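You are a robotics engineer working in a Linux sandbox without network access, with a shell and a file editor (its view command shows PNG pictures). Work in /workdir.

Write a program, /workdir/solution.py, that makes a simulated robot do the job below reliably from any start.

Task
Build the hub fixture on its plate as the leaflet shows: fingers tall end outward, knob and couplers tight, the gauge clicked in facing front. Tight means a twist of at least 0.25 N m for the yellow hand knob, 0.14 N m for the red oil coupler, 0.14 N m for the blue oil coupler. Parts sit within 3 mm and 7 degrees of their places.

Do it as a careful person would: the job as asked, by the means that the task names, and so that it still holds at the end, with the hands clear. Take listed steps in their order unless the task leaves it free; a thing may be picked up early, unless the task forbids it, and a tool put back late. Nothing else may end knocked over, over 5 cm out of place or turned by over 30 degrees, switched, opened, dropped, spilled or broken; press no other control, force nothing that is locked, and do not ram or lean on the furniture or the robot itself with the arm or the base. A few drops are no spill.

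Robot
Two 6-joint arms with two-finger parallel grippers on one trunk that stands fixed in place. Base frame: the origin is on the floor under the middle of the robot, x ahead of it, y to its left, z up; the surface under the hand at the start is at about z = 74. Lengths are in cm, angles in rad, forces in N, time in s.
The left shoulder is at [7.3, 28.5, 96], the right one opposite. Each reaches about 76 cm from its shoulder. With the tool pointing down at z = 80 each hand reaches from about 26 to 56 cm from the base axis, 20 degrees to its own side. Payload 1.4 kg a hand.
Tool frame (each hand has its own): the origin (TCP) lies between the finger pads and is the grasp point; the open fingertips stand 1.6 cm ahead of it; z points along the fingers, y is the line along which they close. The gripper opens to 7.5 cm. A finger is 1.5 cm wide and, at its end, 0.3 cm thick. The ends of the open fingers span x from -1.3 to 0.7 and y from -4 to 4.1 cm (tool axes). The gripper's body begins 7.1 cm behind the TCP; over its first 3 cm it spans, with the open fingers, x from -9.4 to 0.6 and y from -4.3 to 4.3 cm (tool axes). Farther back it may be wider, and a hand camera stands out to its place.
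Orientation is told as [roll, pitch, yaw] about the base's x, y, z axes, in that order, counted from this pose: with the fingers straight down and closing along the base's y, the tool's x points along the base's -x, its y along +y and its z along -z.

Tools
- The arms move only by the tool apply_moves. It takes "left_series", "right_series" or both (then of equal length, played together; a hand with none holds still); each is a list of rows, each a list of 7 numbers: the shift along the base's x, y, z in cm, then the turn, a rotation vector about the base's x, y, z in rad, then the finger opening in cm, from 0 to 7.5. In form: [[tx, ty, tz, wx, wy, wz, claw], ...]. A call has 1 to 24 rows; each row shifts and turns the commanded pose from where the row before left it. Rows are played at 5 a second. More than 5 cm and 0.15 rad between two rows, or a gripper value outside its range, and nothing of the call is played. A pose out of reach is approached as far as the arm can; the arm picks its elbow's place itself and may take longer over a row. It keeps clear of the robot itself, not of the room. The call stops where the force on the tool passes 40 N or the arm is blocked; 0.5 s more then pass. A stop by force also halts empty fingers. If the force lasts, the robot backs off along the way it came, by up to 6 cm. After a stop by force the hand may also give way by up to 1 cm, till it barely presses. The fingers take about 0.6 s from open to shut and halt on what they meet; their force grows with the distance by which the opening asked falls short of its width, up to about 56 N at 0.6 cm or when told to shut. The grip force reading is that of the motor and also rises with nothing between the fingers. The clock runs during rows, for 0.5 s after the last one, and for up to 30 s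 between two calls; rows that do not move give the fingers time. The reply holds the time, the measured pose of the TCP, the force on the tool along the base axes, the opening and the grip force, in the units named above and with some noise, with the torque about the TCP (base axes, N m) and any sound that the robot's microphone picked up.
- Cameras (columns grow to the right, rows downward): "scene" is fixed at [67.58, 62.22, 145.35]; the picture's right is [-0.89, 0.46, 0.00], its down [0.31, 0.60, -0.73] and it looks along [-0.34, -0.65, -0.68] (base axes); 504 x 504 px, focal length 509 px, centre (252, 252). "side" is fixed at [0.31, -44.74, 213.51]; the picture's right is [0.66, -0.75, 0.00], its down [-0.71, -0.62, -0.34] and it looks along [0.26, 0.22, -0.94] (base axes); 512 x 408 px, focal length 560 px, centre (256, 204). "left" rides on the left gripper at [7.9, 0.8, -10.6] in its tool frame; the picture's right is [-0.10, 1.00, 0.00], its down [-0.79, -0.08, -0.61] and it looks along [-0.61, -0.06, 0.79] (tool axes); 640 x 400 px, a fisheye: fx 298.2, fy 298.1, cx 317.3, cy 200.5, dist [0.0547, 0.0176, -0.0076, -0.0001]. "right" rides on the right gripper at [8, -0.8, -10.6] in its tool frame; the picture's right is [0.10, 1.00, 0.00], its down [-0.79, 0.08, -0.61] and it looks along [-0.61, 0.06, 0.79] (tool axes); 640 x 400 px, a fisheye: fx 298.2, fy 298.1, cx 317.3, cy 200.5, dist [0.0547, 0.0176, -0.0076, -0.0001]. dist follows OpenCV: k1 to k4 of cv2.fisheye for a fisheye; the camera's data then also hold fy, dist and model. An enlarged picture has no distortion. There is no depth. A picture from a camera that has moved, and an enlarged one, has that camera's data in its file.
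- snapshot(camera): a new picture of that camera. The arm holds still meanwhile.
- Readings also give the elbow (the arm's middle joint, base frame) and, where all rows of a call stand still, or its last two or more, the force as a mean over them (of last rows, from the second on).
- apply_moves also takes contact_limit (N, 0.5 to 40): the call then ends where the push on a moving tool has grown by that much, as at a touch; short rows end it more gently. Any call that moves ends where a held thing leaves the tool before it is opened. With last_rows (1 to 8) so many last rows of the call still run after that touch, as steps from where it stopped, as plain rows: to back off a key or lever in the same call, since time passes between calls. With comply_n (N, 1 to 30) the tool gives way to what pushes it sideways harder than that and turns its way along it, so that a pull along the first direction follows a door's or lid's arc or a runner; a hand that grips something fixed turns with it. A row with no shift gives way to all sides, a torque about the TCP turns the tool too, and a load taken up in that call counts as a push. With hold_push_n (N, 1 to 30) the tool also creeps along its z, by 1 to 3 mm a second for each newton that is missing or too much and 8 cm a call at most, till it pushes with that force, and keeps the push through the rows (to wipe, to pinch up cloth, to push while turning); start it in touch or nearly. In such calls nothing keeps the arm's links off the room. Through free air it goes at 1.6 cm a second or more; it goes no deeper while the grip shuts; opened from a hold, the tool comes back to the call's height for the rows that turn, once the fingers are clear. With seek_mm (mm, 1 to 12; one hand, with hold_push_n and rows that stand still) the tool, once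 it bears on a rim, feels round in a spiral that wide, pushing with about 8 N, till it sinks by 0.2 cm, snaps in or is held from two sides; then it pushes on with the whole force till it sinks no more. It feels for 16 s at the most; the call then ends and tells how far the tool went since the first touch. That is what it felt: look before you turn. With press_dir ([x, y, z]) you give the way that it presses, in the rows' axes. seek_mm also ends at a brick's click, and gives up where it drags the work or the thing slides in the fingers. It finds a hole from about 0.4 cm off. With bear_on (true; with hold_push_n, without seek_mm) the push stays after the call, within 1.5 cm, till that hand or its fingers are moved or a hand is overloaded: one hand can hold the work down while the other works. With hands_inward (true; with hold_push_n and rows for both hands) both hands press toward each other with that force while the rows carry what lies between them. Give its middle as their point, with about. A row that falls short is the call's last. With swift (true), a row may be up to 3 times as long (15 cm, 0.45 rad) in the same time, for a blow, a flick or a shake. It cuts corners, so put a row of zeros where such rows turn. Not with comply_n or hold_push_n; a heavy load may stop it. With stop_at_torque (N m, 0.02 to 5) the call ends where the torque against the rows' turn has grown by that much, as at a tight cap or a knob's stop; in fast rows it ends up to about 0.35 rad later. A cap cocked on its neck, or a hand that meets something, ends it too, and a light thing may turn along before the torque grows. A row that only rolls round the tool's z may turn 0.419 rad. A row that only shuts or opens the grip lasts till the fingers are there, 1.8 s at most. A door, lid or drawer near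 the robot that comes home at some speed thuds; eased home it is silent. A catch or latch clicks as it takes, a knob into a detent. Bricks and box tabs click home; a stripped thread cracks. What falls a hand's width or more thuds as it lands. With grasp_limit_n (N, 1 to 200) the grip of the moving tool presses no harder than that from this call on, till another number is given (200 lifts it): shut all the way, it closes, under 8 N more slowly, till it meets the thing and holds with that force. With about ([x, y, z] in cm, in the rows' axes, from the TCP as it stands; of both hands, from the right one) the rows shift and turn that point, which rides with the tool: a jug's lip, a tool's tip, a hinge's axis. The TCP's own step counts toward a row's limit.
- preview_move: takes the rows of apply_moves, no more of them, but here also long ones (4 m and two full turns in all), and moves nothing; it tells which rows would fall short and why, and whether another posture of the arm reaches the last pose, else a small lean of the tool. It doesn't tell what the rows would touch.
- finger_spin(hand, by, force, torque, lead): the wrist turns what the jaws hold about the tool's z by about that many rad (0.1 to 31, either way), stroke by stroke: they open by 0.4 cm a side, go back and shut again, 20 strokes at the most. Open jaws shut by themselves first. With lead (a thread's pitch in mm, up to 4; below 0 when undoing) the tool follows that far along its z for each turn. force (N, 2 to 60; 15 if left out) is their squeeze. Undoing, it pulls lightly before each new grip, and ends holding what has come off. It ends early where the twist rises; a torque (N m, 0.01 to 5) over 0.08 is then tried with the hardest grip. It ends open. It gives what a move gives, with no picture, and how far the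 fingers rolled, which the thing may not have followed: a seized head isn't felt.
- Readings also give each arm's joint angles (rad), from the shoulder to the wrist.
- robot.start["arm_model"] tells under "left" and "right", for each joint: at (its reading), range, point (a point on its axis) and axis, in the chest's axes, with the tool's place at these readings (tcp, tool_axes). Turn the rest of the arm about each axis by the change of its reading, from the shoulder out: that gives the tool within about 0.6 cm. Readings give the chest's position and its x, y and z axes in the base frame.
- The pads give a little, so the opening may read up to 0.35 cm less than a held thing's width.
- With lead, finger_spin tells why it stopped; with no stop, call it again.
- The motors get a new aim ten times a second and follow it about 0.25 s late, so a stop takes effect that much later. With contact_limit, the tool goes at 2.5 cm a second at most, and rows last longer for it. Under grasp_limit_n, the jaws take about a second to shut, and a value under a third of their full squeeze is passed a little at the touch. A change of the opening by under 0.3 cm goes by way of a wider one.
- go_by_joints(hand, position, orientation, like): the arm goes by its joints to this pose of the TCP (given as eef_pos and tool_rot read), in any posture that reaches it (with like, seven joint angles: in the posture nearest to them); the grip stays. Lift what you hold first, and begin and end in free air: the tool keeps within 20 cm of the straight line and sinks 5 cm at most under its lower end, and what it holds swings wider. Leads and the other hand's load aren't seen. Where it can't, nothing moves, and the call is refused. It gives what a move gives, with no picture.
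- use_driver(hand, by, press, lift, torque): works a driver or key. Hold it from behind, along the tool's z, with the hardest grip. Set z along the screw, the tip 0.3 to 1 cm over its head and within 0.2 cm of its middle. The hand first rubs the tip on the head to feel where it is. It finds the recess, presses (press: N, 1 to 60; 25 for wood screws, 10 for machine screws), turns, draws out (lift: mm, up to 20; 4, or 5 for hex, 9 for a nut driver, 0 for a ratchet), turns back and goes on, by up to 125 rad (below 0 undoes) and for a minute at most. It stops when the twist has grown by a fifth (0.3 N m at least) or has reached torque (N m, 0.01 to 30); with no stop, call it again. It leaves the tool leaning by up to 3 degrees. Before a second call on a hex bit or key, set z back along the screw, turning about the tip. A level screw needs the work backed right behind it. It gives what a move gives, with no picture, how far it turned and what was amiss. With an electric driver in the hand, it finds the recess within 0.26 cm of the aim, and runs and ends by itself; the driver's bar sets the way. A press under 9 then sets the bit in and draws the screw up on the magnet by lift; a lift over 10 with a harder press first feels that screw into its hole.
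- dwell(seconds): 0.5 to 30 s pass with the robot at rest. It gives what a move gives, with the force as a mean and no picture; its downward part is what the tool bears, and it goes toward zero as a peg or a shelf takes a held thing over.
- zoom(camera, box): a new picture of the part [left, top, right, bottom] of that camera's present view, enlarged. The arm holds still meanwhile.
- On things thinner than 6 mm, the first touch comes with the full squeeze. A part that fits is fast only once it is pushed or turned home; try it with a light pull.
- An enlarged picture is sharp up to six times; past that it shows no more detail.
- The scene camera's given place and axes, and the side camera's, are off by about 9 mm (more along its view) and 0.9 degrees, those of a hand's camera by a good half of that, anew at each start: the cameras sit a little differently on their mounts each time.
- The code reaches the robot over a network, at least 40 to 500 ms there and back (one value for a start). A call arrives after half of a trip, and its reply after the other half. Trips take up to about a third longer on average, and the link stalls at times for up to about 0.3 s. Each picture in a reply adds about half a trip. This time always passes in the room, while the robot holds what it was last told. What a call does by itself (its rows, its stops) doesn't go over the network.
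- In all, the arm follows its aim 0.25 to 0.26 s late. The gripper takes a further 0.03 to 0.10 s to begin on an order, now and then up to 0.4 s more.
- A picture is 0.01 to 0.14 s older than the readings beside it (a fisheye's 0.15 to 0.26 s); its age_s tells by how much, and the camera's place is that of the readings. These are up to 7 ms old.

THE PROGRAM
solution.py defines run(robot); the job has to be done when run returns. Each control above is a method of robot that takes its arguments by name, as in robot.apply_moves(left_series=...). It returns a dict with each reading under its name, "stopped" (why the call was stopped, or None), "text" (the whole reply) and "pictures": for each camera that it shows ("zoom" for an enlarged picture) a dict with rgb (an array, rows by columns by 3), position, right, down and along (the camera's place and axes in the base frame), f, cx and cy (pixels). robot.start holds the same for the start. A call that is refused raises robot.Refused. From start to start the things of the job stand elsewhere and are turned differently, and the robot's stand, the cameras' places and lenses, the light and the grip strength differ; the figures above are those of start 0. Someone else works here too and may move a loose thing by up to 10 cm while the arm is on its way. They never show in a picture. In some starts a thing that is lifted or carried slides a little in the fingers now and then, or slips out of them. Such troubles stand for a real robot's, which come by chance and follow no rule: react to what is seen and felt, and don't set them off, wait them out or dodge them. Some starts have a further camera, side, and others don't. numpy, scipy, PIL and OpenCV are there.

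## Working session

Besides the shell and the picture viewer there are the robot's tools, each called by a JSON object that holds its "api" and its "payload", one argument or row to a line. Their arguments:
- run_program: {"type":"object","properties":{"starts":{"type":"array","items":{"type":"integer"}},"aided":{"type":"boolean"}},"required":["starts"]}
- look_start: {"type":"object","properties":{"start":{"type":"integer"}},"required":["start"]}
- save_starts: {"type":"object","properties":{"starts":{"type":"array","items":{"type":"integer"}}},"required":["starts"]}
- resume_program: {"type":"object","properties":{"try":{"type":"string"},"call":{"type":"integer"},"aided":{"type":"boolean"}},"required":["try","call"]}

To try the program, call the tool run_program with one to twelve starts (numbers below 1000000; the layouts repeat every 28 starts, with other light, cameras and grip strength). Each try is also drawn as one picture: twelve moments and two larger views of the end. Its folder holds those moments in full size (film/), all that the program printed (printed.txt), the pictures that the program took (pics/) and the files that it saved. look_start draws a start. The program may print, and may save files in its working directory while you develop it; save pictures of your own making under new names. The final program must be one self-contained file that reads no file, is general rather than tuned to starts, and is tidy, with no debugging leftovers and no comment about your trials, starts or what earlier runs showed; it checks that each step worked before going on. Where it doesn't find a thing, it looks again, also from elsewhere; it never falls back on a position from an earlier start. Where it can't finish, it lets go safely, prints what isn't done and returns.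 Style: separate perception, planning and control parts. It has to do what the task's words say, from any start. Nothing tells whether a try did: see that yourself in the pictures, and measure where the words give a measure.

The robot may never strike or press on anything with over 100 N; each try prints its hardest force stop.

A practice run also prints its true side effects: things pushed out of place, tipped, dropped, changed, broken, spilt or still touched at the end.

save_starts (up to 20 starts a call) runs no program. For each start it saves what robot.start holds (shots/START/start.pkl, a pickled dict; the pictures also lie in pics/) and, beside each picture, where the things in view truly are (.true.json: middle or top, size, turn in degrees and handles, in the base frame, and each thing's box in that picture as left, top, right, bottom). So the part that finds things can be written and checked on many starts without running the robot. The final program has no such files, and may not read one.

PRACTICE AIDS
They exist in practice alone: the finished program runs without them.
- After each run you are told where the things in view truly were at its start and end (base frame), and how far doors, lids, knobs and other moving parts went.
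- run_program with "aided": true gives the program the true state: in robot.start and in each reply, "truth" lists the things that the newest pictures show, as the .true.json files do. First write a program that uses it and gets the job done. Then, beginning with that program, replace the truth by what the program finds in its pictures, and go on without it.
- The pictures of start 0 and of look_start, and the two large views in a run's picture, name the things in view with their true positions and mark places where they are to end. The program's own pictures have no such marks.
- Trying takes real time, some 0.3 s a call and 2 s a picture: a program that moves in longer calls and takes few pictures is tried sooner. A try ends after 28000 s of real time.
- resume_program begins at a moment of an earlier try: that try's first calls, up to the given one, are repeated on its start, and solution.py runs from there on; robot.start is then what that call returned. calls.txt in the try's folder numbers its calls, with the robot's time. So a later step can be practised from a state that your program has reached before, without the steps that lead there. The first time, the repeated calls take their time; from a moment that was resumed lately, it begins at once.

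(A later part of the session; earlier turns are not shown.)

{"api": "run_program", "payload": {
  "starts": [182,183,184,185,186,187,188,189,190,191,192,193]
}}

```text
start 182: the program ran to its end; ended at 1649 s after 763 calls; force stops 0; side effects: none; picture: runs/058_start182/film.png
truly, at the start (base frame, cm): steel dowel middle [29.6, 18.2, 75.4], turned -107.0 degrees; brass stop pin middle [34.0, 18.6, 75.8], turned -68.0 degrees; steel dowel middle [39.8, -30.5, 75.4], turned -168.0 degrees; brass stop pin middle [25.4, -21.5, 75.8], turned 57.0 degrees; grey fixture body middle [54.6, 13.3, 75.6], turned -100.0 degrees; rest finger middle [42.9, -25.6, 75.7], turned 32.0 degrees; rest finger middle [39.9, -35.7, 75.7], turned 1.0 degrees; rest finger middle [40.4, -39.1, 75.7], turned -10.0 degrees; rest finger middle [45.2, -47.7, 75.7], turned 35.0 degrees; rest finger middle [52.3, -28.8, 75.7], turned 13.0 degrees; rest finger middle [50.3, -35.5, 75.7], turned -18.0 degrees; rest finger middle [37.9, -26.8, 75.7], turned -6.0 degrees; rest finger middle [38.1, -42.6, 75.7], turned -10.0 degrees; red spring middle [37.3, -15.1, 75.1], turned 105.0 degrees; slotted collet middle [60.3, -0.3, 75.7], turned 47.0 degrees; black spreader cone middle [45.7, 33.5, 75.2], turned 166.0 degrees
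truly, at the end (base frame, cm): steel dowel middle [45.4, -0.9, 76.0], turned -11.0 degrees; brass stop pin middle [52.6, -3.9, 78.5], turned -98.0 degrees; steel dowel middle [49.6, -11.1, 76.0], turned -141.0 degrees; brass stop pin middle [42.4, -8.1, 78.5], turned 71.0 degrees; grey fixture body middle [47.5, -6.0, 77.6], turned -90.0 degrees; rest finger middle [42.9, -6.0, 78.3], turned 180.0 degrees; rest finger middle [50.7, -9.2, 78.3], turned -45.0 degrees; rest finger middle [52.1, -5.9, 78.3], turned 0.0 degrees; rest finger middle [44.3, -9.2, 78.3], turned -135.0 degrees; rest finger middle [50.8, -2.7, 78.3], turned 45.0 degrees; rest finger middle [47.5, -1.3, 78.3], turned 90.0 degrees; rest finger middle [44.3, -2.8, 78.3], turned 135.0 degrees; rest finger middle [47.5, -10.6, 78.3], turned -90.0 degrees; red spring middle [47.5, -5.9, 79.5], turned 135.0 degrees; slotted collet middle [47.5, -6.0, 80.1], turned 31.0 degrees; black spreader cone middle [47.6, -6.0, 81.9], turned 125.0 degrees
knob tightened to 0.46 N m
red coupler tightened to 0.35 N m
blue coupler tightened to 0.32 N m
the fixture is built

start 183: the program ran to its end; ended at 1588 s after 809 calls; force stops 0; side effects: none; picture: runs/058_start183/film.png
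truly, at the start (base frame, cm): steel dowel middle [44.4, -1.8, 75.4], turned 42.0 degrees; brass stop pin middle [35.0, -28.7, 75.8], turned 134.0 degrees; steel dowel middle [45.2, -42.8, 75.4], turned -15.0 degrees; brass stop pin middle [54.9, -36.5, 75.8], turned 1.0 degrees; grey fixture body middle [57.9, 11.7, 75.6], turned 135.0 degrees; rest finger middle [61.4, -41.9, 75.7], turned 35.0 degrees; rest finger middle [49.6, -35.4, 75.7], turned 1.0 degrees; rest finger middle [48.5, -49.4, 75.7], turned 10.0 degrees; rest finger middle [50.4, -41.9, 75.7], turned -28.0 degrees; rest finger middle [61.0, -37.3, 75.7], turned 34.0 degrees; rest finger middle [56.9, -45.7, 75.7], turned -7.0 degrees; rest finger middle [59.7, -50.8, 75.7], turned 11.0 degrees; rest finger middle [65.4, -53.6, 75.7], turned 17.0 degrees; red spring middle [34.8, -4.5, 75.1], turned -89.0 degrees; slotted collet middle [31.5, 3.7, 75.7], turned 126.0 degrees; black spreader cone middle [36.8, 15.6, 75.2], turned -22.0 degrees
truly, at the end (base frame, cm): steel dowel middle [50.4, -10.9, 76.0], turned 34.0 degrees; brass stop pin middle [47.4, -18.2, 78.5], turned 75.0 degrees; steel dowel middle [54.6, -21.1, 76.0], turned 11.0 degrees; brass stop pin middle [57.6, -13.9, 78.5], turned -30.0 degrees; grey fixture body middle [52.5, -16.0, 77.6], turned 90.0 degrees; rest finger middle [49.3, -12.8, 78.3], turned 135.0 degrees; rest finger middle [55.8, -12.7, 78.3], turned 46.0 degrees; rest finger middle [52.5, -11.5, 78.3], turned 90.0 degrees; rest finger middle [57.0, -15.9, 78.3], turned 0.0 degrees; rest finger middle [52.6, -20.6, 78.3], turned -90.0 degrees; rest finger middle [55.7, -19.2, 78.3], turned -44.0 degrees; rest finger middle [49.3, -19.3, 78.3], turned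 -135.0 degrees; rest finger middle [47.9, -16.0, 78.3], turned -179.0 degrees; red spring middle [52.4, -16.0, 79.5], turned -156.0 degrees; slotted collet middle [52.5, -16.0, 80.1], turned 81.0 degrees; black spreader cone middle [52.5, -16.0, 81.9], turned -67.0 degrees
finger: the finger cannot be put there as it is held
knob tightened to 0.48 N m
red coupler tightened to 0.37 N m
blue coupler tightened to 0.28 N m
the fixture is built

start 184: the program ran to its end; ended at 1778 s after 847 calls; force stops 0; side effects: none; picture: runs/058_start184/film.png
truly, at the start (base frame, cm): steel dowel middle [33.8, -34.1, 75.4], turned 151.0 degrees; brass stop pin middle [36.8, -15.3, 74.7], turned -90.0 degrees; steel dowel middle [64.1, -29.1, 75.4], turned -138.0 degrees; brass stop pin middle [25.4, -13.2, 75.8], turned -62.0 degrees; grey fixture body middle [56.5, 4.7, 75.6], turned 127.0 degrees; rest finger middle [40.4, -39.2, 75.7], turned -23.0 degrees; rest finger middle [41.4, -43.0, 75.7], turned 23.0 degrees; rest finger middle [40.5, -49.1, 75.7], turned -17.0 degrees; rest finger middle [44.6, -57.6, 75.7], turned 14.0 degrees; rest finger middle [53.9, -41.4, 75.7], turned 20.0 degrees; rest finger middle [56.8, -47.5, 75.7], turned 24.0 degrees; rest finger middle [62.9, -41.7, 75.7], turned -14.0 degrees; rest finger middle [61.8, -48.3, 75.7], turned 7.0 degrees; red spring middle [38.1, -25.6, 75.1], turned 56.0 degrees; slotted collet middle [31.7, -6.6, 75.7], turned -76.0 degrees; black spreader cone middle [31.9, 0.7, 75.2], turned 60.0 degrees
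truly, at the end (base frame, cm): steel dowel middle [49.6, -26.1, 76.0], turned 169.0 degrees; brass stop pin middle [42.4, -23.1, 78.5], turned 73.0 degrees; steel dowel middle [45.4, -15.9, 76.0], turned -123.0 degrees; brass stop pin middle [52.5, -18.8, 78.5], turned 148.0 degrees; grey fixture body middle [47.5, -21.0, 77.6], turned 91.0 degrees; rest finger middle [43.0, -21.0, 78.3], turned 180.0 degrees; rest finger middle [47.5, -16.4, 78.3], turned 90.0 degrees; rest finger middle [52.1, -20.9, 78.3], turned 0.0 degrees; rest finger middle [50.7, -17.7, 78.3], turned 46.0 degrees; rest finger middle [50.8, -24.1, 78.3], turned -45.0 degrees; rest finger middle [47.6, -25.5, 78.3], turned -89.0 degrees; rest finger middle [44.2, -17.7, 78.3], turned 136.0 degrees; rest finger middle [44.3, -24.2, 78.3], turned -135.0 degrees; red spring middle [47.5, -21.0, 79.5], turned 72.0 degrees; slotted collet middle [47.5, -21.0, 80.1], turned -104.0 degrees; black spreader cone middle [47.5, -21.0, 81.9], turned 22.0 degrees
pin: the pin is not in the hand as it should be
the pin is not in the hand as it should be
cone: the cone is not where it was
knob tightened to 0.52 N m
red coupler tightened to 0.34 N m
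blue coupler tightened to 0.43 N m
the fixture is built

start 185: the program ran to its end; ended at 1474 s after 678 calls; force stops 0; side effects: none; picture: runs/058_start185/film.png
truly, at the start (base frame, cm): steel dowel middle [22.6, 6.6, 75.4], turned 78.0 degrees; brass stop pin middle [55.1, -9.9, 75.8], turned 162.0 degrees; steel dowel middle [32.3, -27.8, 75.4], turned -131.0 degrees; brass stop pin middle [21.9, -25.8, 75.8], turned 57.0 degrees; grey fixture body middle [47.8, 2.1, 75.6], turned 74.0 degrees; rest finger middle [26.5, -29.2, 75.7], turned 1.0 degrees; rest finger middle [48.7, -34.7, 75.7], turned -32.0 degrees; rest finger middle [51.2, -46.5, 75.7], turned 21.0 degrees; rest finger middle [34.1, -49.7, 75.7], turned 3.0 degrees; rest finger middle [54.0, -30.0, 75.7], turned 32.0 degrees; rest finger middle [32.8, -33.5, 75.7], turned -29.0 degrees; rest finger middle [40.7, -46.3, 75.7], turned 34.0 degrees; rest finger middle [41.7, -52.6, 75.7], turned 7.0 degrees; red spring middle [24.5, -2.3, 75.1], turned -174.0 degrees; slotted collet middle [28.1, 16.7, 75.7], turned -175.0 degrees; black spreader cone middle [31.8, -1.4, 75.2], turned 68.0 degrees
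truly, at the end (base frame, cm): steel dowel middle [44.6, -21.1, 76.0], turned 32.0 degrees; brass stop pin middle [47.6, -13.9, 78.5], turned 103.0 degrees; steel dowel middle [40.4, -10.9, 76.0], turned -70.0 degrees; brass stop pin middle [37.4, -18.1, 78.5], turned 72.0 degrees; grey fixture body middle [42.5, -16.0, 77.6], turned 90.0 degrees; rest finger middle [47.0, -15.9, 78.3], turned 0.0 degrees; rest finger middle [39.3, -12.7, 78.3], turned 135.0 degrees; rest finger middle [39.3, -19.2, 78.3], turned -135.0 degrees; rest finger middle [45.7, -12.8, 78.3], turned 45.0 degrees; rest finger middle [42.5, -20.5, 78.3], turned -90.0 degrees; rest finger middle [38.0, -16.0, 78.3], turned -179.0 degrees; rest finger middle [42.5, -11.4, 78.3], turned 90.0 degrees; rest finger middle [45.7, -19.2, 78.3], turned -45.0 degrees; red spring middle [42.5, -16.0, 79.5], turned 146.0 degrees; slotted collet middle [42.5, -16.0, 80.1], turned 141.0 degrees; black spreader cone middle [42.5, -15.9, 81.9], turned 39.0 degrees
cone: the cone is not where it was
knob tightened to 0.48 N m
red coupler tightened to 0.35 N m
blue coupler tightened to 0.52 N m
the fixture is built

start 186: the program ran to its end; ended at 1343 s after 697 calls; force stops 0; side effects: none; picture: runs/058_start186/film.png
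truly, at the start (base frame, cm): steel dowel middle [31.9, 12.3, 75.4], turned -141.0 degrees; brass stop pin middle [27.5, -16.8, 75.8], turned -90.0 degrees; steel dowel middle [25.4, -1.5, 75.4], turned -45.0 degrees; brass stop pin middle [42.8, 25.8, 75.8], turned 143.0 degrees; grey fixture body middle [46.5, 12.3, 75.6], turned 1.0 degrees; rest finger middle [46.0, -27.9, 75.7], turned -2.0 degrees; rest finger middle [52.3, -24.6, 75.7], turned -5.0 degrees; rest finger middle [40.8, -36.4, 75.7], turned 13.0 degrees; rest finger middle [30.4, -43.0, 75.7], turned -21.0 degrees; rest finger middle [39.7, -27.2, 75.7], turned -23.0 degrees; rest finger middle [37.0, -31.5, 75.7], turned 5.0 degrees; rest finger middle [51.3, -30.2, 75.7], turned 35.0 degrees; rest finger middle [59.6, -37.0, 75.7], turned 39.0 degrees; red spring middle [34.4, 20.1, 75.1], turned -31.0 degrees; slotted collet middle [60.8, -10.0, 75.7], turned 50.0 degrees; black spreader cone middle [60.2, 15.5, 75.2], turned -101.0 degrees
truly, at the end (base frame, cm): steel dowel middle [45.4, -0.9, 76.0], turned -171.0 degrees; brass stop pin middle [42.4, -8.2, 78.5], turned -73.0 degrees; steel dowel middle [49.6, -11.1, 76.0], turned -74.0 degrees; brass stop pin middle [52.6, -3.9, 78.5], turned 83.0 degrees; grey fixture body middle [47.5, -6.0, 77.6], turned -90.0 degrees; rest finger middle [52.1, -6.1, 78.3], turned 0.0 degrees; rest finger middle [42.9, -6.0, 78.3], turned 180.0 degrees; rest finger middle [50.7, -9.2, 78.3], turned -45.0 degrees; rest finger middle [44.3, -2.7, 78.3], turned 135.0 degrees; rest finger middle [47.6, -1.5, 78.3], turned 90.0 degrees; rest finger middle [50.8, -2.8, 78.3], turned 45.0 degrees; rest finger middle [47.6, -10.7, 78.3], turned -90.0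 degrees; rest finger middle [44.4, -9.3, 78.3], turned -135.0 degrees; red spring middle [47.5, -6.0, 79.5], turned -63.0 degrees; slotted collet middle [47.5, -6.0, 80.1], turned 65.0 degrees; black spreader cone middle [47.5, -6.0, 81.9], turned -132.0 degrees
knob tightened to 0.49 N m
red coupler tightened to 0.33 N m
blue coupler tightened to 0.29 N m
the fixture is built

start 187: the program ran to its end; ended at 1653 s after 885 calls; force stops 0; side effects: none; picture: runs/058_start187/film.png
truly, at the start (base frame, cm): steel dowel middle [36.3, 7.8, 75.4], turned -52.0 degrees; brass stop pin middle [45.0, 5.6, 75.8], turned -134.0 degrees; steel dowel middle [44.2, 25.5, 75.4], turned 163.0 degrees; brass stop pin middle [37.2, -15.4, 75.8], turned 72.0 degrees; grey fixture body middle [59.1, 16.8, 75.6], turned 58.0 degrees; rest finger middle [44.2, -16.3, 75.7], turned 23.0 degrees; rest finger middle [52.7, -20.5, 75.7], turned -35.0 degrees; rest finger middle [50.0, -27.4, 75.7], turned 39.0 degrees; rest finger middle [51.1, -39.8, 75.7], turned 9.0 degrees; rest finger middle [68.9, -24.7, 75.7], turned 23.0 degrees; rest finger middle [51.9, -32.7, 75.7], turned -20.0 degrees; rest finger middle [63.7, -32.8, 75.7], turned -29.0 degrees; rest finger middle [68.4, -37.2, 75.7], turned 40.0 degrees; red spring middle [73.5, 27.9, 75.1], turned -145.0 degrees; slotted collet middle [37.9, -0.8, 75.7], turned -100.0 degrees; black spreader cone middle [38.9, 15.5, 75.2], turned 174.0 degrees
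truly, at the end (base frame, cm): steel dowel middle [59.6, -6.1, 76.0], turned -75.0 degrees; brass stop pin middle [62.6, 1.1, 78.5], turned -149.0 degrees; steel dowel middle [55.4, 4.1, 76.0], turned 128.0 degrees; brass stop pin middle [52.4, -3.1, 78.5], turned 72.0 degrees; grey fixture body middle [57.5, -1.0, 77.6], turned 90.0 degrees; rest finger middle [62.0, -1.0, 78.3], turned 0.0 degrees; rest finger middle [57.5, -5.6, 78.3], turned -90.0 degrees; rest finger middle [54.3, -4.2, 78.3], turned -135.0 degrees; rest finger middle [60.7, -4.2, 78.3], turned -45.0 degrees; rest finger middle [57.5, 3.6, 78.3], turned 90.0 degrees; rest finger middle [60.7, 2.2, 78.3], turned 44.0 degrees; rest finger middle [54.3, 2.2, 78.3], turned 135.0 degrees; rest finger middle [52.8, -1.0, 78.3], turned 179.0 degrees; red spring middle [57.5, -1.0, 79.5], turned -169.0 degrees; slotted collet middle [57.5, -1.0, 80.1], turned -100.0 degrees; black spreader cone middle [57.5, -0.9, 81.9], turned 143.0 degrees
knob tightened to 0.57 N m
red coupler tightened to 0.61 N m
blue coupler tightened to 0.46 N m
the fixture is built

start 188: the program ran to its end; ended at 1343 s after 723 calls; force stops 0; side effects: none; picture: runs/058_start188/film.png
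truly, at the start (base frame, cm): steel dowel middle [39.3, -30.0, 75.4], turned 90.0 degrees; brass stop pin middle [32.9, -32.0, 75.8], turned 56.0 degrees; steel dowel middle [48.1, 15.4, 75.4], turned -43.0 degrees; brass stop pin middle [31.9, -10.1, 75.8], turned -16.0 degrees; grey fixture body middle [52.7, 1.0, 75.6], turned 23.0 degrees; rest finger middle [49.6, -40.4, 75.7], turned 24.0 degrees; rest finger middle [51.1, -35.4, 75.7], turned 29.0 degrees; rest finger middle [42.1, -42.9, 75.7], turned -5.0 degrees; rest finger middle [48.3, -50.1, 75.7], turned -1.0 degrees; rest finger middle [56.7, -36.3, 75.7], turned 10.0 degrees; rest finger middle [56.2, -40.9, 75.7], turned 17.0 degrees; rest finger middle [50.5, -46.3, 75.7], turned -33.0 degrees; rest finger middle [42.2, -49.6, 75.7], turned -35.0 degrees; red spring middle [39.8, -0.9, 75.1], turned -66.0 degrees; slotted collet middle [48.4, 25.6, 75.7], turned -31.0 degrees; black spreader cone middle [35.2, 4.6, 75.2], turned 111.0 degrees
truly, at the end (base frame, cm): steel dowel middle [54.6, -21.1, 76.0], turned -44.0 degrees; brass stop pin middle [47.4, -18.1, 78.5], turned -3.0 degrees; steel dowel middle [50.4, -10.9, 76.0], turned -77.0 degrees; brass stop pin middle [57.6, -13.9, 78.5], turned -105.0 degrees; grey fixture body middle [52.5, -16.0, 77.6], turned 90.0 degrees; rest finger middle [52.5, -20.7, 78.3], turned -90.0 degrees; rest finger middle [49.2, -19.3, 78.3], turned -135.0 degrees; rest finger middle [52.5, -11.3, 78.3], turned 90.0 degrees; rest finger middle [49.2, -12.7, 78.3], turned 135.0 degrees; rest finger middle [55.8, -12.7, 78.3], turned 45.0 degrees; rest finger middle [47.8, -16.0, 78.3], turned 180.0 degrees; rest finger middle [57.0, -16.0, 78.3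], turned 0.0 degrees; rest finger middle [55.7, -19.2, 78.3], turned -45.0 degrees; red spring middle [52.5, -16.0, 79.5], turned -97.0 degrees; slotted collet middle [52.5, -16.0, 80.1], turned -91.0 degrees; black spreader cone middle [52.5, -16.0, 81.9], turned 81.0 degrees
knob: the knob is not where it was
knob tightened to 0.48 N m
red coupler tightened to 0.28 N m
blue coupler tightened to 0.48 N m
the fixture is built

start 189: the program ran to its end; ended at 1620 s after 852 calls; force stops 0; side effects: none; picture: runs/058_start189/film.png
truly, at the start (base frame, cm): steel dowel middle [44.5, 22.9, 75.4], turned -80.0 degrees; brass stop pin middle [45.9, -1.7, 75.8], turned 136.0 degrees; steel dowel middle [71.1, -6.7, 75.4], turned 25.0 degrees; brass stop pin middle [46.2, 27.4, 75.8], turned -51.0 degrees; grey fixture body middle [63.0, 29.5, 75.6], turned 90.0 degrees; rest finger middle [43.3, -5.3, 75.7], turned -17.0 degrees; rest finger middle [48.6, -22.0, 75.7], turned -38.0 degrees; rest finger middle [52.2, -16.2, 75.7], turned -4.0 degrees; rest finger middle [52.2, -26.9, 75.7], turned -6.0 degrees; rest finger middle [59.2, -13.6, 75.7], turned 29.0 degrees; rest finger middle [48.6, -9.9, 75.7], turned 10.0 degrees; rest finger middle [61.4, -20.7, 75.7], turned -1.0 degrees; rest finger middle [61.9, -31.9, 75.7], turned -27.0 degrees; red spring middle [68.7, 6.3, 75.1], turned -4.0 degrees; slotted collet middle [46.1, 15.4, 75.7], turned -90.0 degrees; black spreader cone middle [51.9, 36.1, 75.2], turned -59.0 degrees
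truly, at the end (base frame, cm): steel dowel middle [59.6, 3.9, 76.0], turned -56.0 degrees; brass stop pin middle [52.4, 6.9, 78.5], turned 107.0 degrees; steel dowel middle [55.4, 14.1, 76.0], turned 79.0 degrees; brass stop pin middle [62.5, 11.1, 78.5], turned -96.0 degrees; grey fixture body middle [57.5, 9.0, 77.6], turned 90.0 degrees; rest finger middle [62.1, 9.0, 78.3], turned -1.0 degrees; rest finger middle [60.8, 5.8, 78.3], turned -45.0 degrees; rest finger middle [57.5, 13.6, 78.3], turned 90.0 degrees; rest finger middle [57.5, 4.5, 78.3], turned -90.0 degrees; rest finger middle [52.9, 9.0, 78.3], turned -180.0 degrees; rest finger middle [60.7, 12.3, 78.3], turned 45.0 degrees; rest finger middle [54.3, 12.2, 78.3], turned 135.0 degrees; rest finger middle [54.3, 5.8, 78.3], turned -135.0 degrees; red spring middle [57.4, 9.0, 79.5], turned -34.0 degrees; slotted collet middle [57.5, 9.0, 80.1], turned -89.0 degrees; black spreader cone middle [57.5, 9.0, 81.9], turned -89.0 degrees
knob tightened to 0.54 N m
red coupler tightened to 0.40 N m
blue coupler tightened to 0.52 N m
the fixture is built

start 190: the program ran to its end; ended at 1434 s after 672 calls; force stops 0; side effects: none; picture: runs/058_start190/film.png
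truly, at the start (base frame, cm): steel dowel middle [25.9, 8.3, 75.4], turned 84.0 degrees; brass stop pin middle [20.4, -21.5, 75.8], turned 63.0 degrees; steel dowel middle [57.5, -29.6, 75.4], turned 179.0 degrees; brass stop pin middle [47.5, -43.9, 75.8], turned 3.0 degrees; grey fixture body middle [42.0, -4.0, 75.6], turned -4.0 degrees; rest finger middle [28.1, -32.2, 75.7], turned 2.0 degrees; rest finger middle [32.5, -46.2, 75.7], turned -27.0 degrees; rest finger middle [35.6, -53.5, 75.7], turned -10.0 degrees; rest finger middle [40.6, -49.3, 75.7], turned 23.0 degrees; rest finger middle [52.6, -39.0, 75.7], turned 3.0 degrees; rest finger middle [39.9, -41.6, 75.7], turned 34.0 degrees; rest finger middle [55.4, -45.5, 75.7], turned 12.0 degrees; rest finger middle [52.3, -53.8, 75.7], turned -26.0 degrees; red spring middle [30.8, -17.1, 75.1], turned 108.0 degrees; slotted collet middle [29.1, 3.1, 75.7], turned -105.0 degrees; black spreader cone middle [33.7, 11.0, 75.2], turned 52.0 degrees
truly, at the end (base frame, cm): steel dowel middle [44.6, -26.1, 76.0], turned 40.0 degrees; brass stop pin middle [37.4, -23.0, 78.5], turned 3.0 degrees; steel dowel middle [40.4, -15.9, 76.0], turned -166.0 degrees; brass stop pin middle [47.6, -18.8, 78.5], turned -57.0 degrees; grey fixture body middle [42.5, -21.0, 77.6], turned -90.0 degrees; rest finger middle [45.7, -17.7, 78.3], turned 45.0 degrees; rest finger middle [47.1, -21.0, 78.3], turned 0.0 degrees; rest finger middle [45.8, -24.3, 78.3], turned -45.0 degrees; rest finger middle [42.6, -16.4, 78.3], turned 90.0 degrees; rest finger middle [42.5, -25.5, 78.3], turned -90.0 degrees; rest finger middle [39.3, -17.8, 78.3], turned 135.0 degrees; rest finger middle [39.3, -24.2, 78.3], turned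 -135.0 degrees; rest finger middle [38.0, -21.0, 78.3], turned -180.0 degrees; red spring middle [42.5, -21.0, 79.5], turned 101.0 degrees; slotted collet middle [42.5, -21.0, 80.1], turned -150.0 degrees; black spreader cone middle [42.5, -21.0, 81.9], turned 7.0 degrees
knob tightened to 0.46 N m
red coupler tightened to 0.42 N m
blue coupler tightened to 0.42 N m
the fixture is built

start 191: the program ran to its end; ended at 346 s after 161 calls; force stops 0; side effects: none; picture: runs/058_start191/film.png
truly, at the start (base frame, cm): steel dowel middle [37.4, 14.1, 75.4], turned 57.0 degrees; brass stop pin middle [36.2, -20.3, 75.8], turned -102.0 degrees; steel dowel middle [27.1, -15.2, 75.4], turned -171.0 degrees; brass stop pin middle [29.5, -28.4, 75.8], turned -78.0 degrees; grey fixture body middle [51.0, 3.6, 75.6], turned 31.0 degrees; rest finger middle [44.0, -34.9, 75.7], turned -16.0 degrees; rest finger middle [40.0, -40.4, 75.7], turned 33.0 degrees; rest finger middle [45.4, -41.9, 75.7], turned 3.0 degrees; rest finger middle [46.2, -51.4, 75.7], turned 44.0 degrees; rest finger middle [53.7, -35.1, 75.7], turned -20.0 degrees; rest finger middle [60.6, -39.7, 75.7], turned -11.0 degrees; rest finger middle [61.5, -50.6, 75.7], turned -33.0 degrees; rest finger middle [54.2, -54.9, 75.7], turned -7.0 degrees; red spring middle [34.8, 7.2, 75.1], turned -109.0 degrees; slotted collet middle [36.2, -11.0, 75.7], turned 24.0 degrees; black spreader cone middle [27.8, 0.1, 75.2], turned -17.0 degrees
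truly, at the end (base frame, cm): steel dowel middle [45.4, -10.9, 76.0], turned 26.0 degrees; brass stop pin middle [36.2, -20.3, 75.8], turned -102.0 degrees; steel dowel middle [49.6, -21.1, 76.0], turned 175.0 degrees; brass stop pin middle [29.5, -28.4, 75.8], turned -78.0 degrees; grey fixture body middle [51.0, 3.6, 75.6], turned 31.0 degrees; rest finger middle [44.0, -34.9, 75.7], turned -16.0 degrees; rest finger middle [40.0, -40.4, 75.7], turned 33.0 degrees; rest finger middle [45.4, -41.9, 75.7], turned 3.0 degrees; rest finger middle [46.2, -51.4, 75.7], turned 44.0 degrees; rest finger middle [53.7, -35.1, 75.7], turned -20.0 degrees; rest finger middle [60.6, -39.7, 75.7], turned -11.0 degrees; rest finger middle [61.5, -50.6, 75.7], turned -33.0 degrees; rest finger middle [54.2, -54.9, 75.7], turned -7.0 degrees; red spring middle [34.8, 7.2, 75.1], turned -109.0 degrees; slotted collet middle [36.2, -11.0, 75.7], turned 24.0 degrees; black spreader cone middle [27.8, 0.1, 75.2], turned -17.0 degrees
body: no way is found to bring a body to its place
body: no way is found to bring a body to its place
body: no way is found to bring a body to its place
giving up on the body
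not done: 1 x body, 8 x finger, 2 x pin, 1 x spring, 1 x collet, 1 x cone, 1 x knob, 1 x red coupler, 1 x blue coupler, 1 x gauge

start 192: the program ran to its end; ended at 2659 s after 1660 calls; force stops 0; side effects: fix gauge on the floor; picture: runs/058_start192/film.png
truly, at the start (base frame, cm): steel dowel middle [34.7, 16.2, 75.4], turned 124.0 degrees; brass stop pin middle [56.8, -30.2, 75.8], turned 170.0 degrees; steel dowel middle [65.4, -25.9, 75.4], turned -60.0 degrees; brass stop pin middle [64.9, -11.7, 75.8], turned 165.0 degrees; grey fixture body middle [61.0, 11.0, 75.6], turned 11.0 degrees; rest finger middle [36.9, -16.8, 75.7], turned -18.0 degrees; rest finger middle [43.9, -30.9, 75.7], turned 26.0 degrees; rest finger middle [48.9, -33.5, 75.7], turned -12.0 degrees; rest finger middle [50.4, -40.8, 75.7], turned -35.0 degrees; rest finger middle [51.8, -27.1, 75.7], turned 37.0 degrees; rest finger middle [64.1, -30.8, 75.7], turned 19.0 degrees; rest finger middle [64.4, -41.1, 75.7], turned 38.0 degrees; rest finger middle [48.7, -46.7, 75.7], turned 22.0 degrees; red spring middle [51.6, 22.9, 75.1], turned 126.0 degrees; slotted collet middle [32.9, 8.2, 75.7], turned -177.0 degrees; black spreader cone middle [40.1, 6.2, 75.2], turned -62.0 degrees
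truly, at the end (base frame, cm): brass stop pin middle [57.6, -3.8, 78.5], turned -160.0 degrees; steel dowel middle [50.4, -0.9, 76.0], turned -33.0 degrees; brass stop pin middle [47.4, -8.2, 78.5], turned -106.0 degrees; grey fixture body middle [52.5, -6.0, 77.6], turned -89.0 degrees; rest finger middle [52.6, -10.6, 78.3], turned -89.0 degrees; rest finger middle [55.7, -2.6, 78.3], turned 46.0 degrees; rest finger middle [57.2, -5.9, 78.3], turned 1.0 degrees; rest finger middle [55.8, -9.2, 78.3], turned -44.0 degrees; rest finger middle [52.5, -1.5, 78.3], turned 91.0 degrees; rest finger middle [49.3, -9.3, 78.3], turned -134.0 degrees; rest finger middle [48.0, -6.0, 78.3], turned 180.0 degrees; rest finger middle [49.3, -2.8, 78.3], turned 135.0 degrees; red spring middle [52.5, -6.0, 79.5], turned 111.0 degrees; slotted collet middle [52.5, -6.0, 80.1], turned 154.0 degrees; black spreader cone middle [52.5, -5.9, 81.9], turned -76.0 degrees; yellow hand knob middle [52.5, -6.0, 84.0], turned -128.0 degrees
finger: the finger does not go in
finger: the finger is not in the hand as it should be
stopped in row 1 (right hand): the held thing left the tool; the commanded pose is now the measured one
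knob tightened to 0.51 N m
red coupler tightened to 0.30 N m
blue coupler tightened to 0.41 N m
gauge: stopped in row 5 (right hand): the held thing left the tool; the commanded pose is now the measured one
gauge: no gauge is to be found
gauge: no gauge is to be found
gauge: no gauge is to be found
giving up on the gauge
not done: 1 x gauge

start 193: the program ran to its end; ended at 1878 s after 965 calls; force stops 0; side effects: none; picture: runs/058_start193/film.png
truly, at the start (base frame, cm): steel dowel middle [33.1, -24.0, 75.4], turned -72.0 degrees; brass stop pin middle [41.8, -13.3, 74.7], turned 87.0 degrees; steel dowel middle [32.9, 16.5, 75.4], turned 94.0 degrees; brass stop pin middle [51.5, -27.1, 75.8], turned -12.0 degrees; grey fixture body middle [51.8, 13.7, 75.6], turned 29.0 degrees; rest finger middle [57.2, -25.0, 75.7], turned -26.0 degrees; rest finger middle [47.8, -34.8, 75.7], turned -20.0 degrees; rest finger middle [61.3, -43.1, 75.7], turned 5.0 degrees; rest finger middle [61.2, -46.3, 75.7], turned -17.0 degrees; rest finger middle [46.2, -27.3, 75.7], turned -7.0 degrees; rest finger middle [63.0, -33.5, 75.7], turned 15.0 degrees; rest finger middle [57.7, -33.3, 75.7], turned 6.0 degrees; rest finger middle [47.1, -44.4, 75.7], turned -15.0 degrees; red spring middle [42.7, -5.0, 75.1], turned 127.0 degrees; slotted collet middle [62.2, 34.7, 75.7], turned 123.0 degrees; black spreader cone middle [36.8, 8.9, 75.2], turned -150.0 degrees
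truly, at the end (base frame, cm): steel dowel middle [50.4, -0.9, 76.0], turned -56.0 degrees; brass stop pin middle [47.4, -8.1, 78.5], turned 70.0 degrees; steel dowel middle [54.6, -11.1, 76.0], turned 53.0 degrees; brass stop pin middle [57.5, -3.9, 78.5], turned 19.0 degrees; grey fixture body middle [52.4, -6.0, 77.6], turned 90.0 degrees; rest finger middle [52.5, -10.5, 78.3], turned -90.0 degrees; rest finger middle [55.7, -2.7, 78.3], turned 45.0 degrees; rest finger middle [49.3, -2.8, 78.3], turned 135.0 degrees; rest finger middle [49.3, -9.2, 78.3], turned -135.0 degrees; rest finger middle [57.0, -6.0, 78.3], turned 0.0 degrees; rest finger middle [47.9, -6.0, 78.3], turned 180.0 degrees; rest finger middle [55.7, -9.2, 78.3], turned -45.0 degrees; rest finger middle [52.5, -1.4, 78.3], turned 90.0 degrees; red spring middle [52.5, -5.9, 79.5], turned 158.0 degrees; slotted collet middle [52.5, -5.9, 80.1], turned 79.0 degrees; black spreader cone middle [52.5, -5.9, 81.9], turned -165.0 degrees
knob tightened to 0.49 N m
red coupler tightened to 0.29 N m
blue coupler tightened to 0.33 N m
the fixture is built
```

```bash
cd /workdir; ls runs/058_start191 runs/058_start192; ls runs/058_start191/pics | wc -l; for s in 182 183 184 185 186 187 188 189 190 191 192 193; do stat -c "%y %n" runs/058_start$s/printed.txt; done; grep -n "left the tool" runs/058_start192/calls.txt | head; sed -n 1,3p runs/058_start192/calls.txt | cut -c1-300
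```

```text
runs/058_start191:
calls.txt
film
film.png
pics
printed.txt
solution.py

runs/058_start192:
calls.txt
film
film.png
pics
printed.txt
solution.py
172
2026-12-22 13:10:55.756446692 +0000 runs/058_start182/printed.txt
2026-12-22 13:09:53.084449506 +0000 runs/058_start183/printed.txt
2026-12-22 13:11:38.236444784 +0000 runs/058_start184/printed.txt
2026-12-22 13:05:17.224461895 +0000 runs/058_start185/printed.txt
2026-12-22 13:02:56.612468210 +0000 runs/058_start186/printed.txt
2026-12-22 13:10:38.788447454 +0000 runs/058_start187/printed.txt
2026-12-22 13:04:54.892462898 +0000 runs/058_start188/printed.txt
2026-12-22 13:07:52.816454908 +0000 runs/058_start189/printed.txt
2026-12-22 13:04:56.332462833 +0000 runs/058_start190/printed.txt
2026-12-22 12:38:00.204535412 +0000 runs/058_start191/printed.txt
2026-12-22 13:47:37.312861483 +0000 runs/058_start192/printed.txt
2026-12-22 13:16:46.960430920 +0000 runs/058_start193/printed.txt
1 3.2 s apply_moves
2 6.6 s apply_moves
3 6.7 s zoom
```

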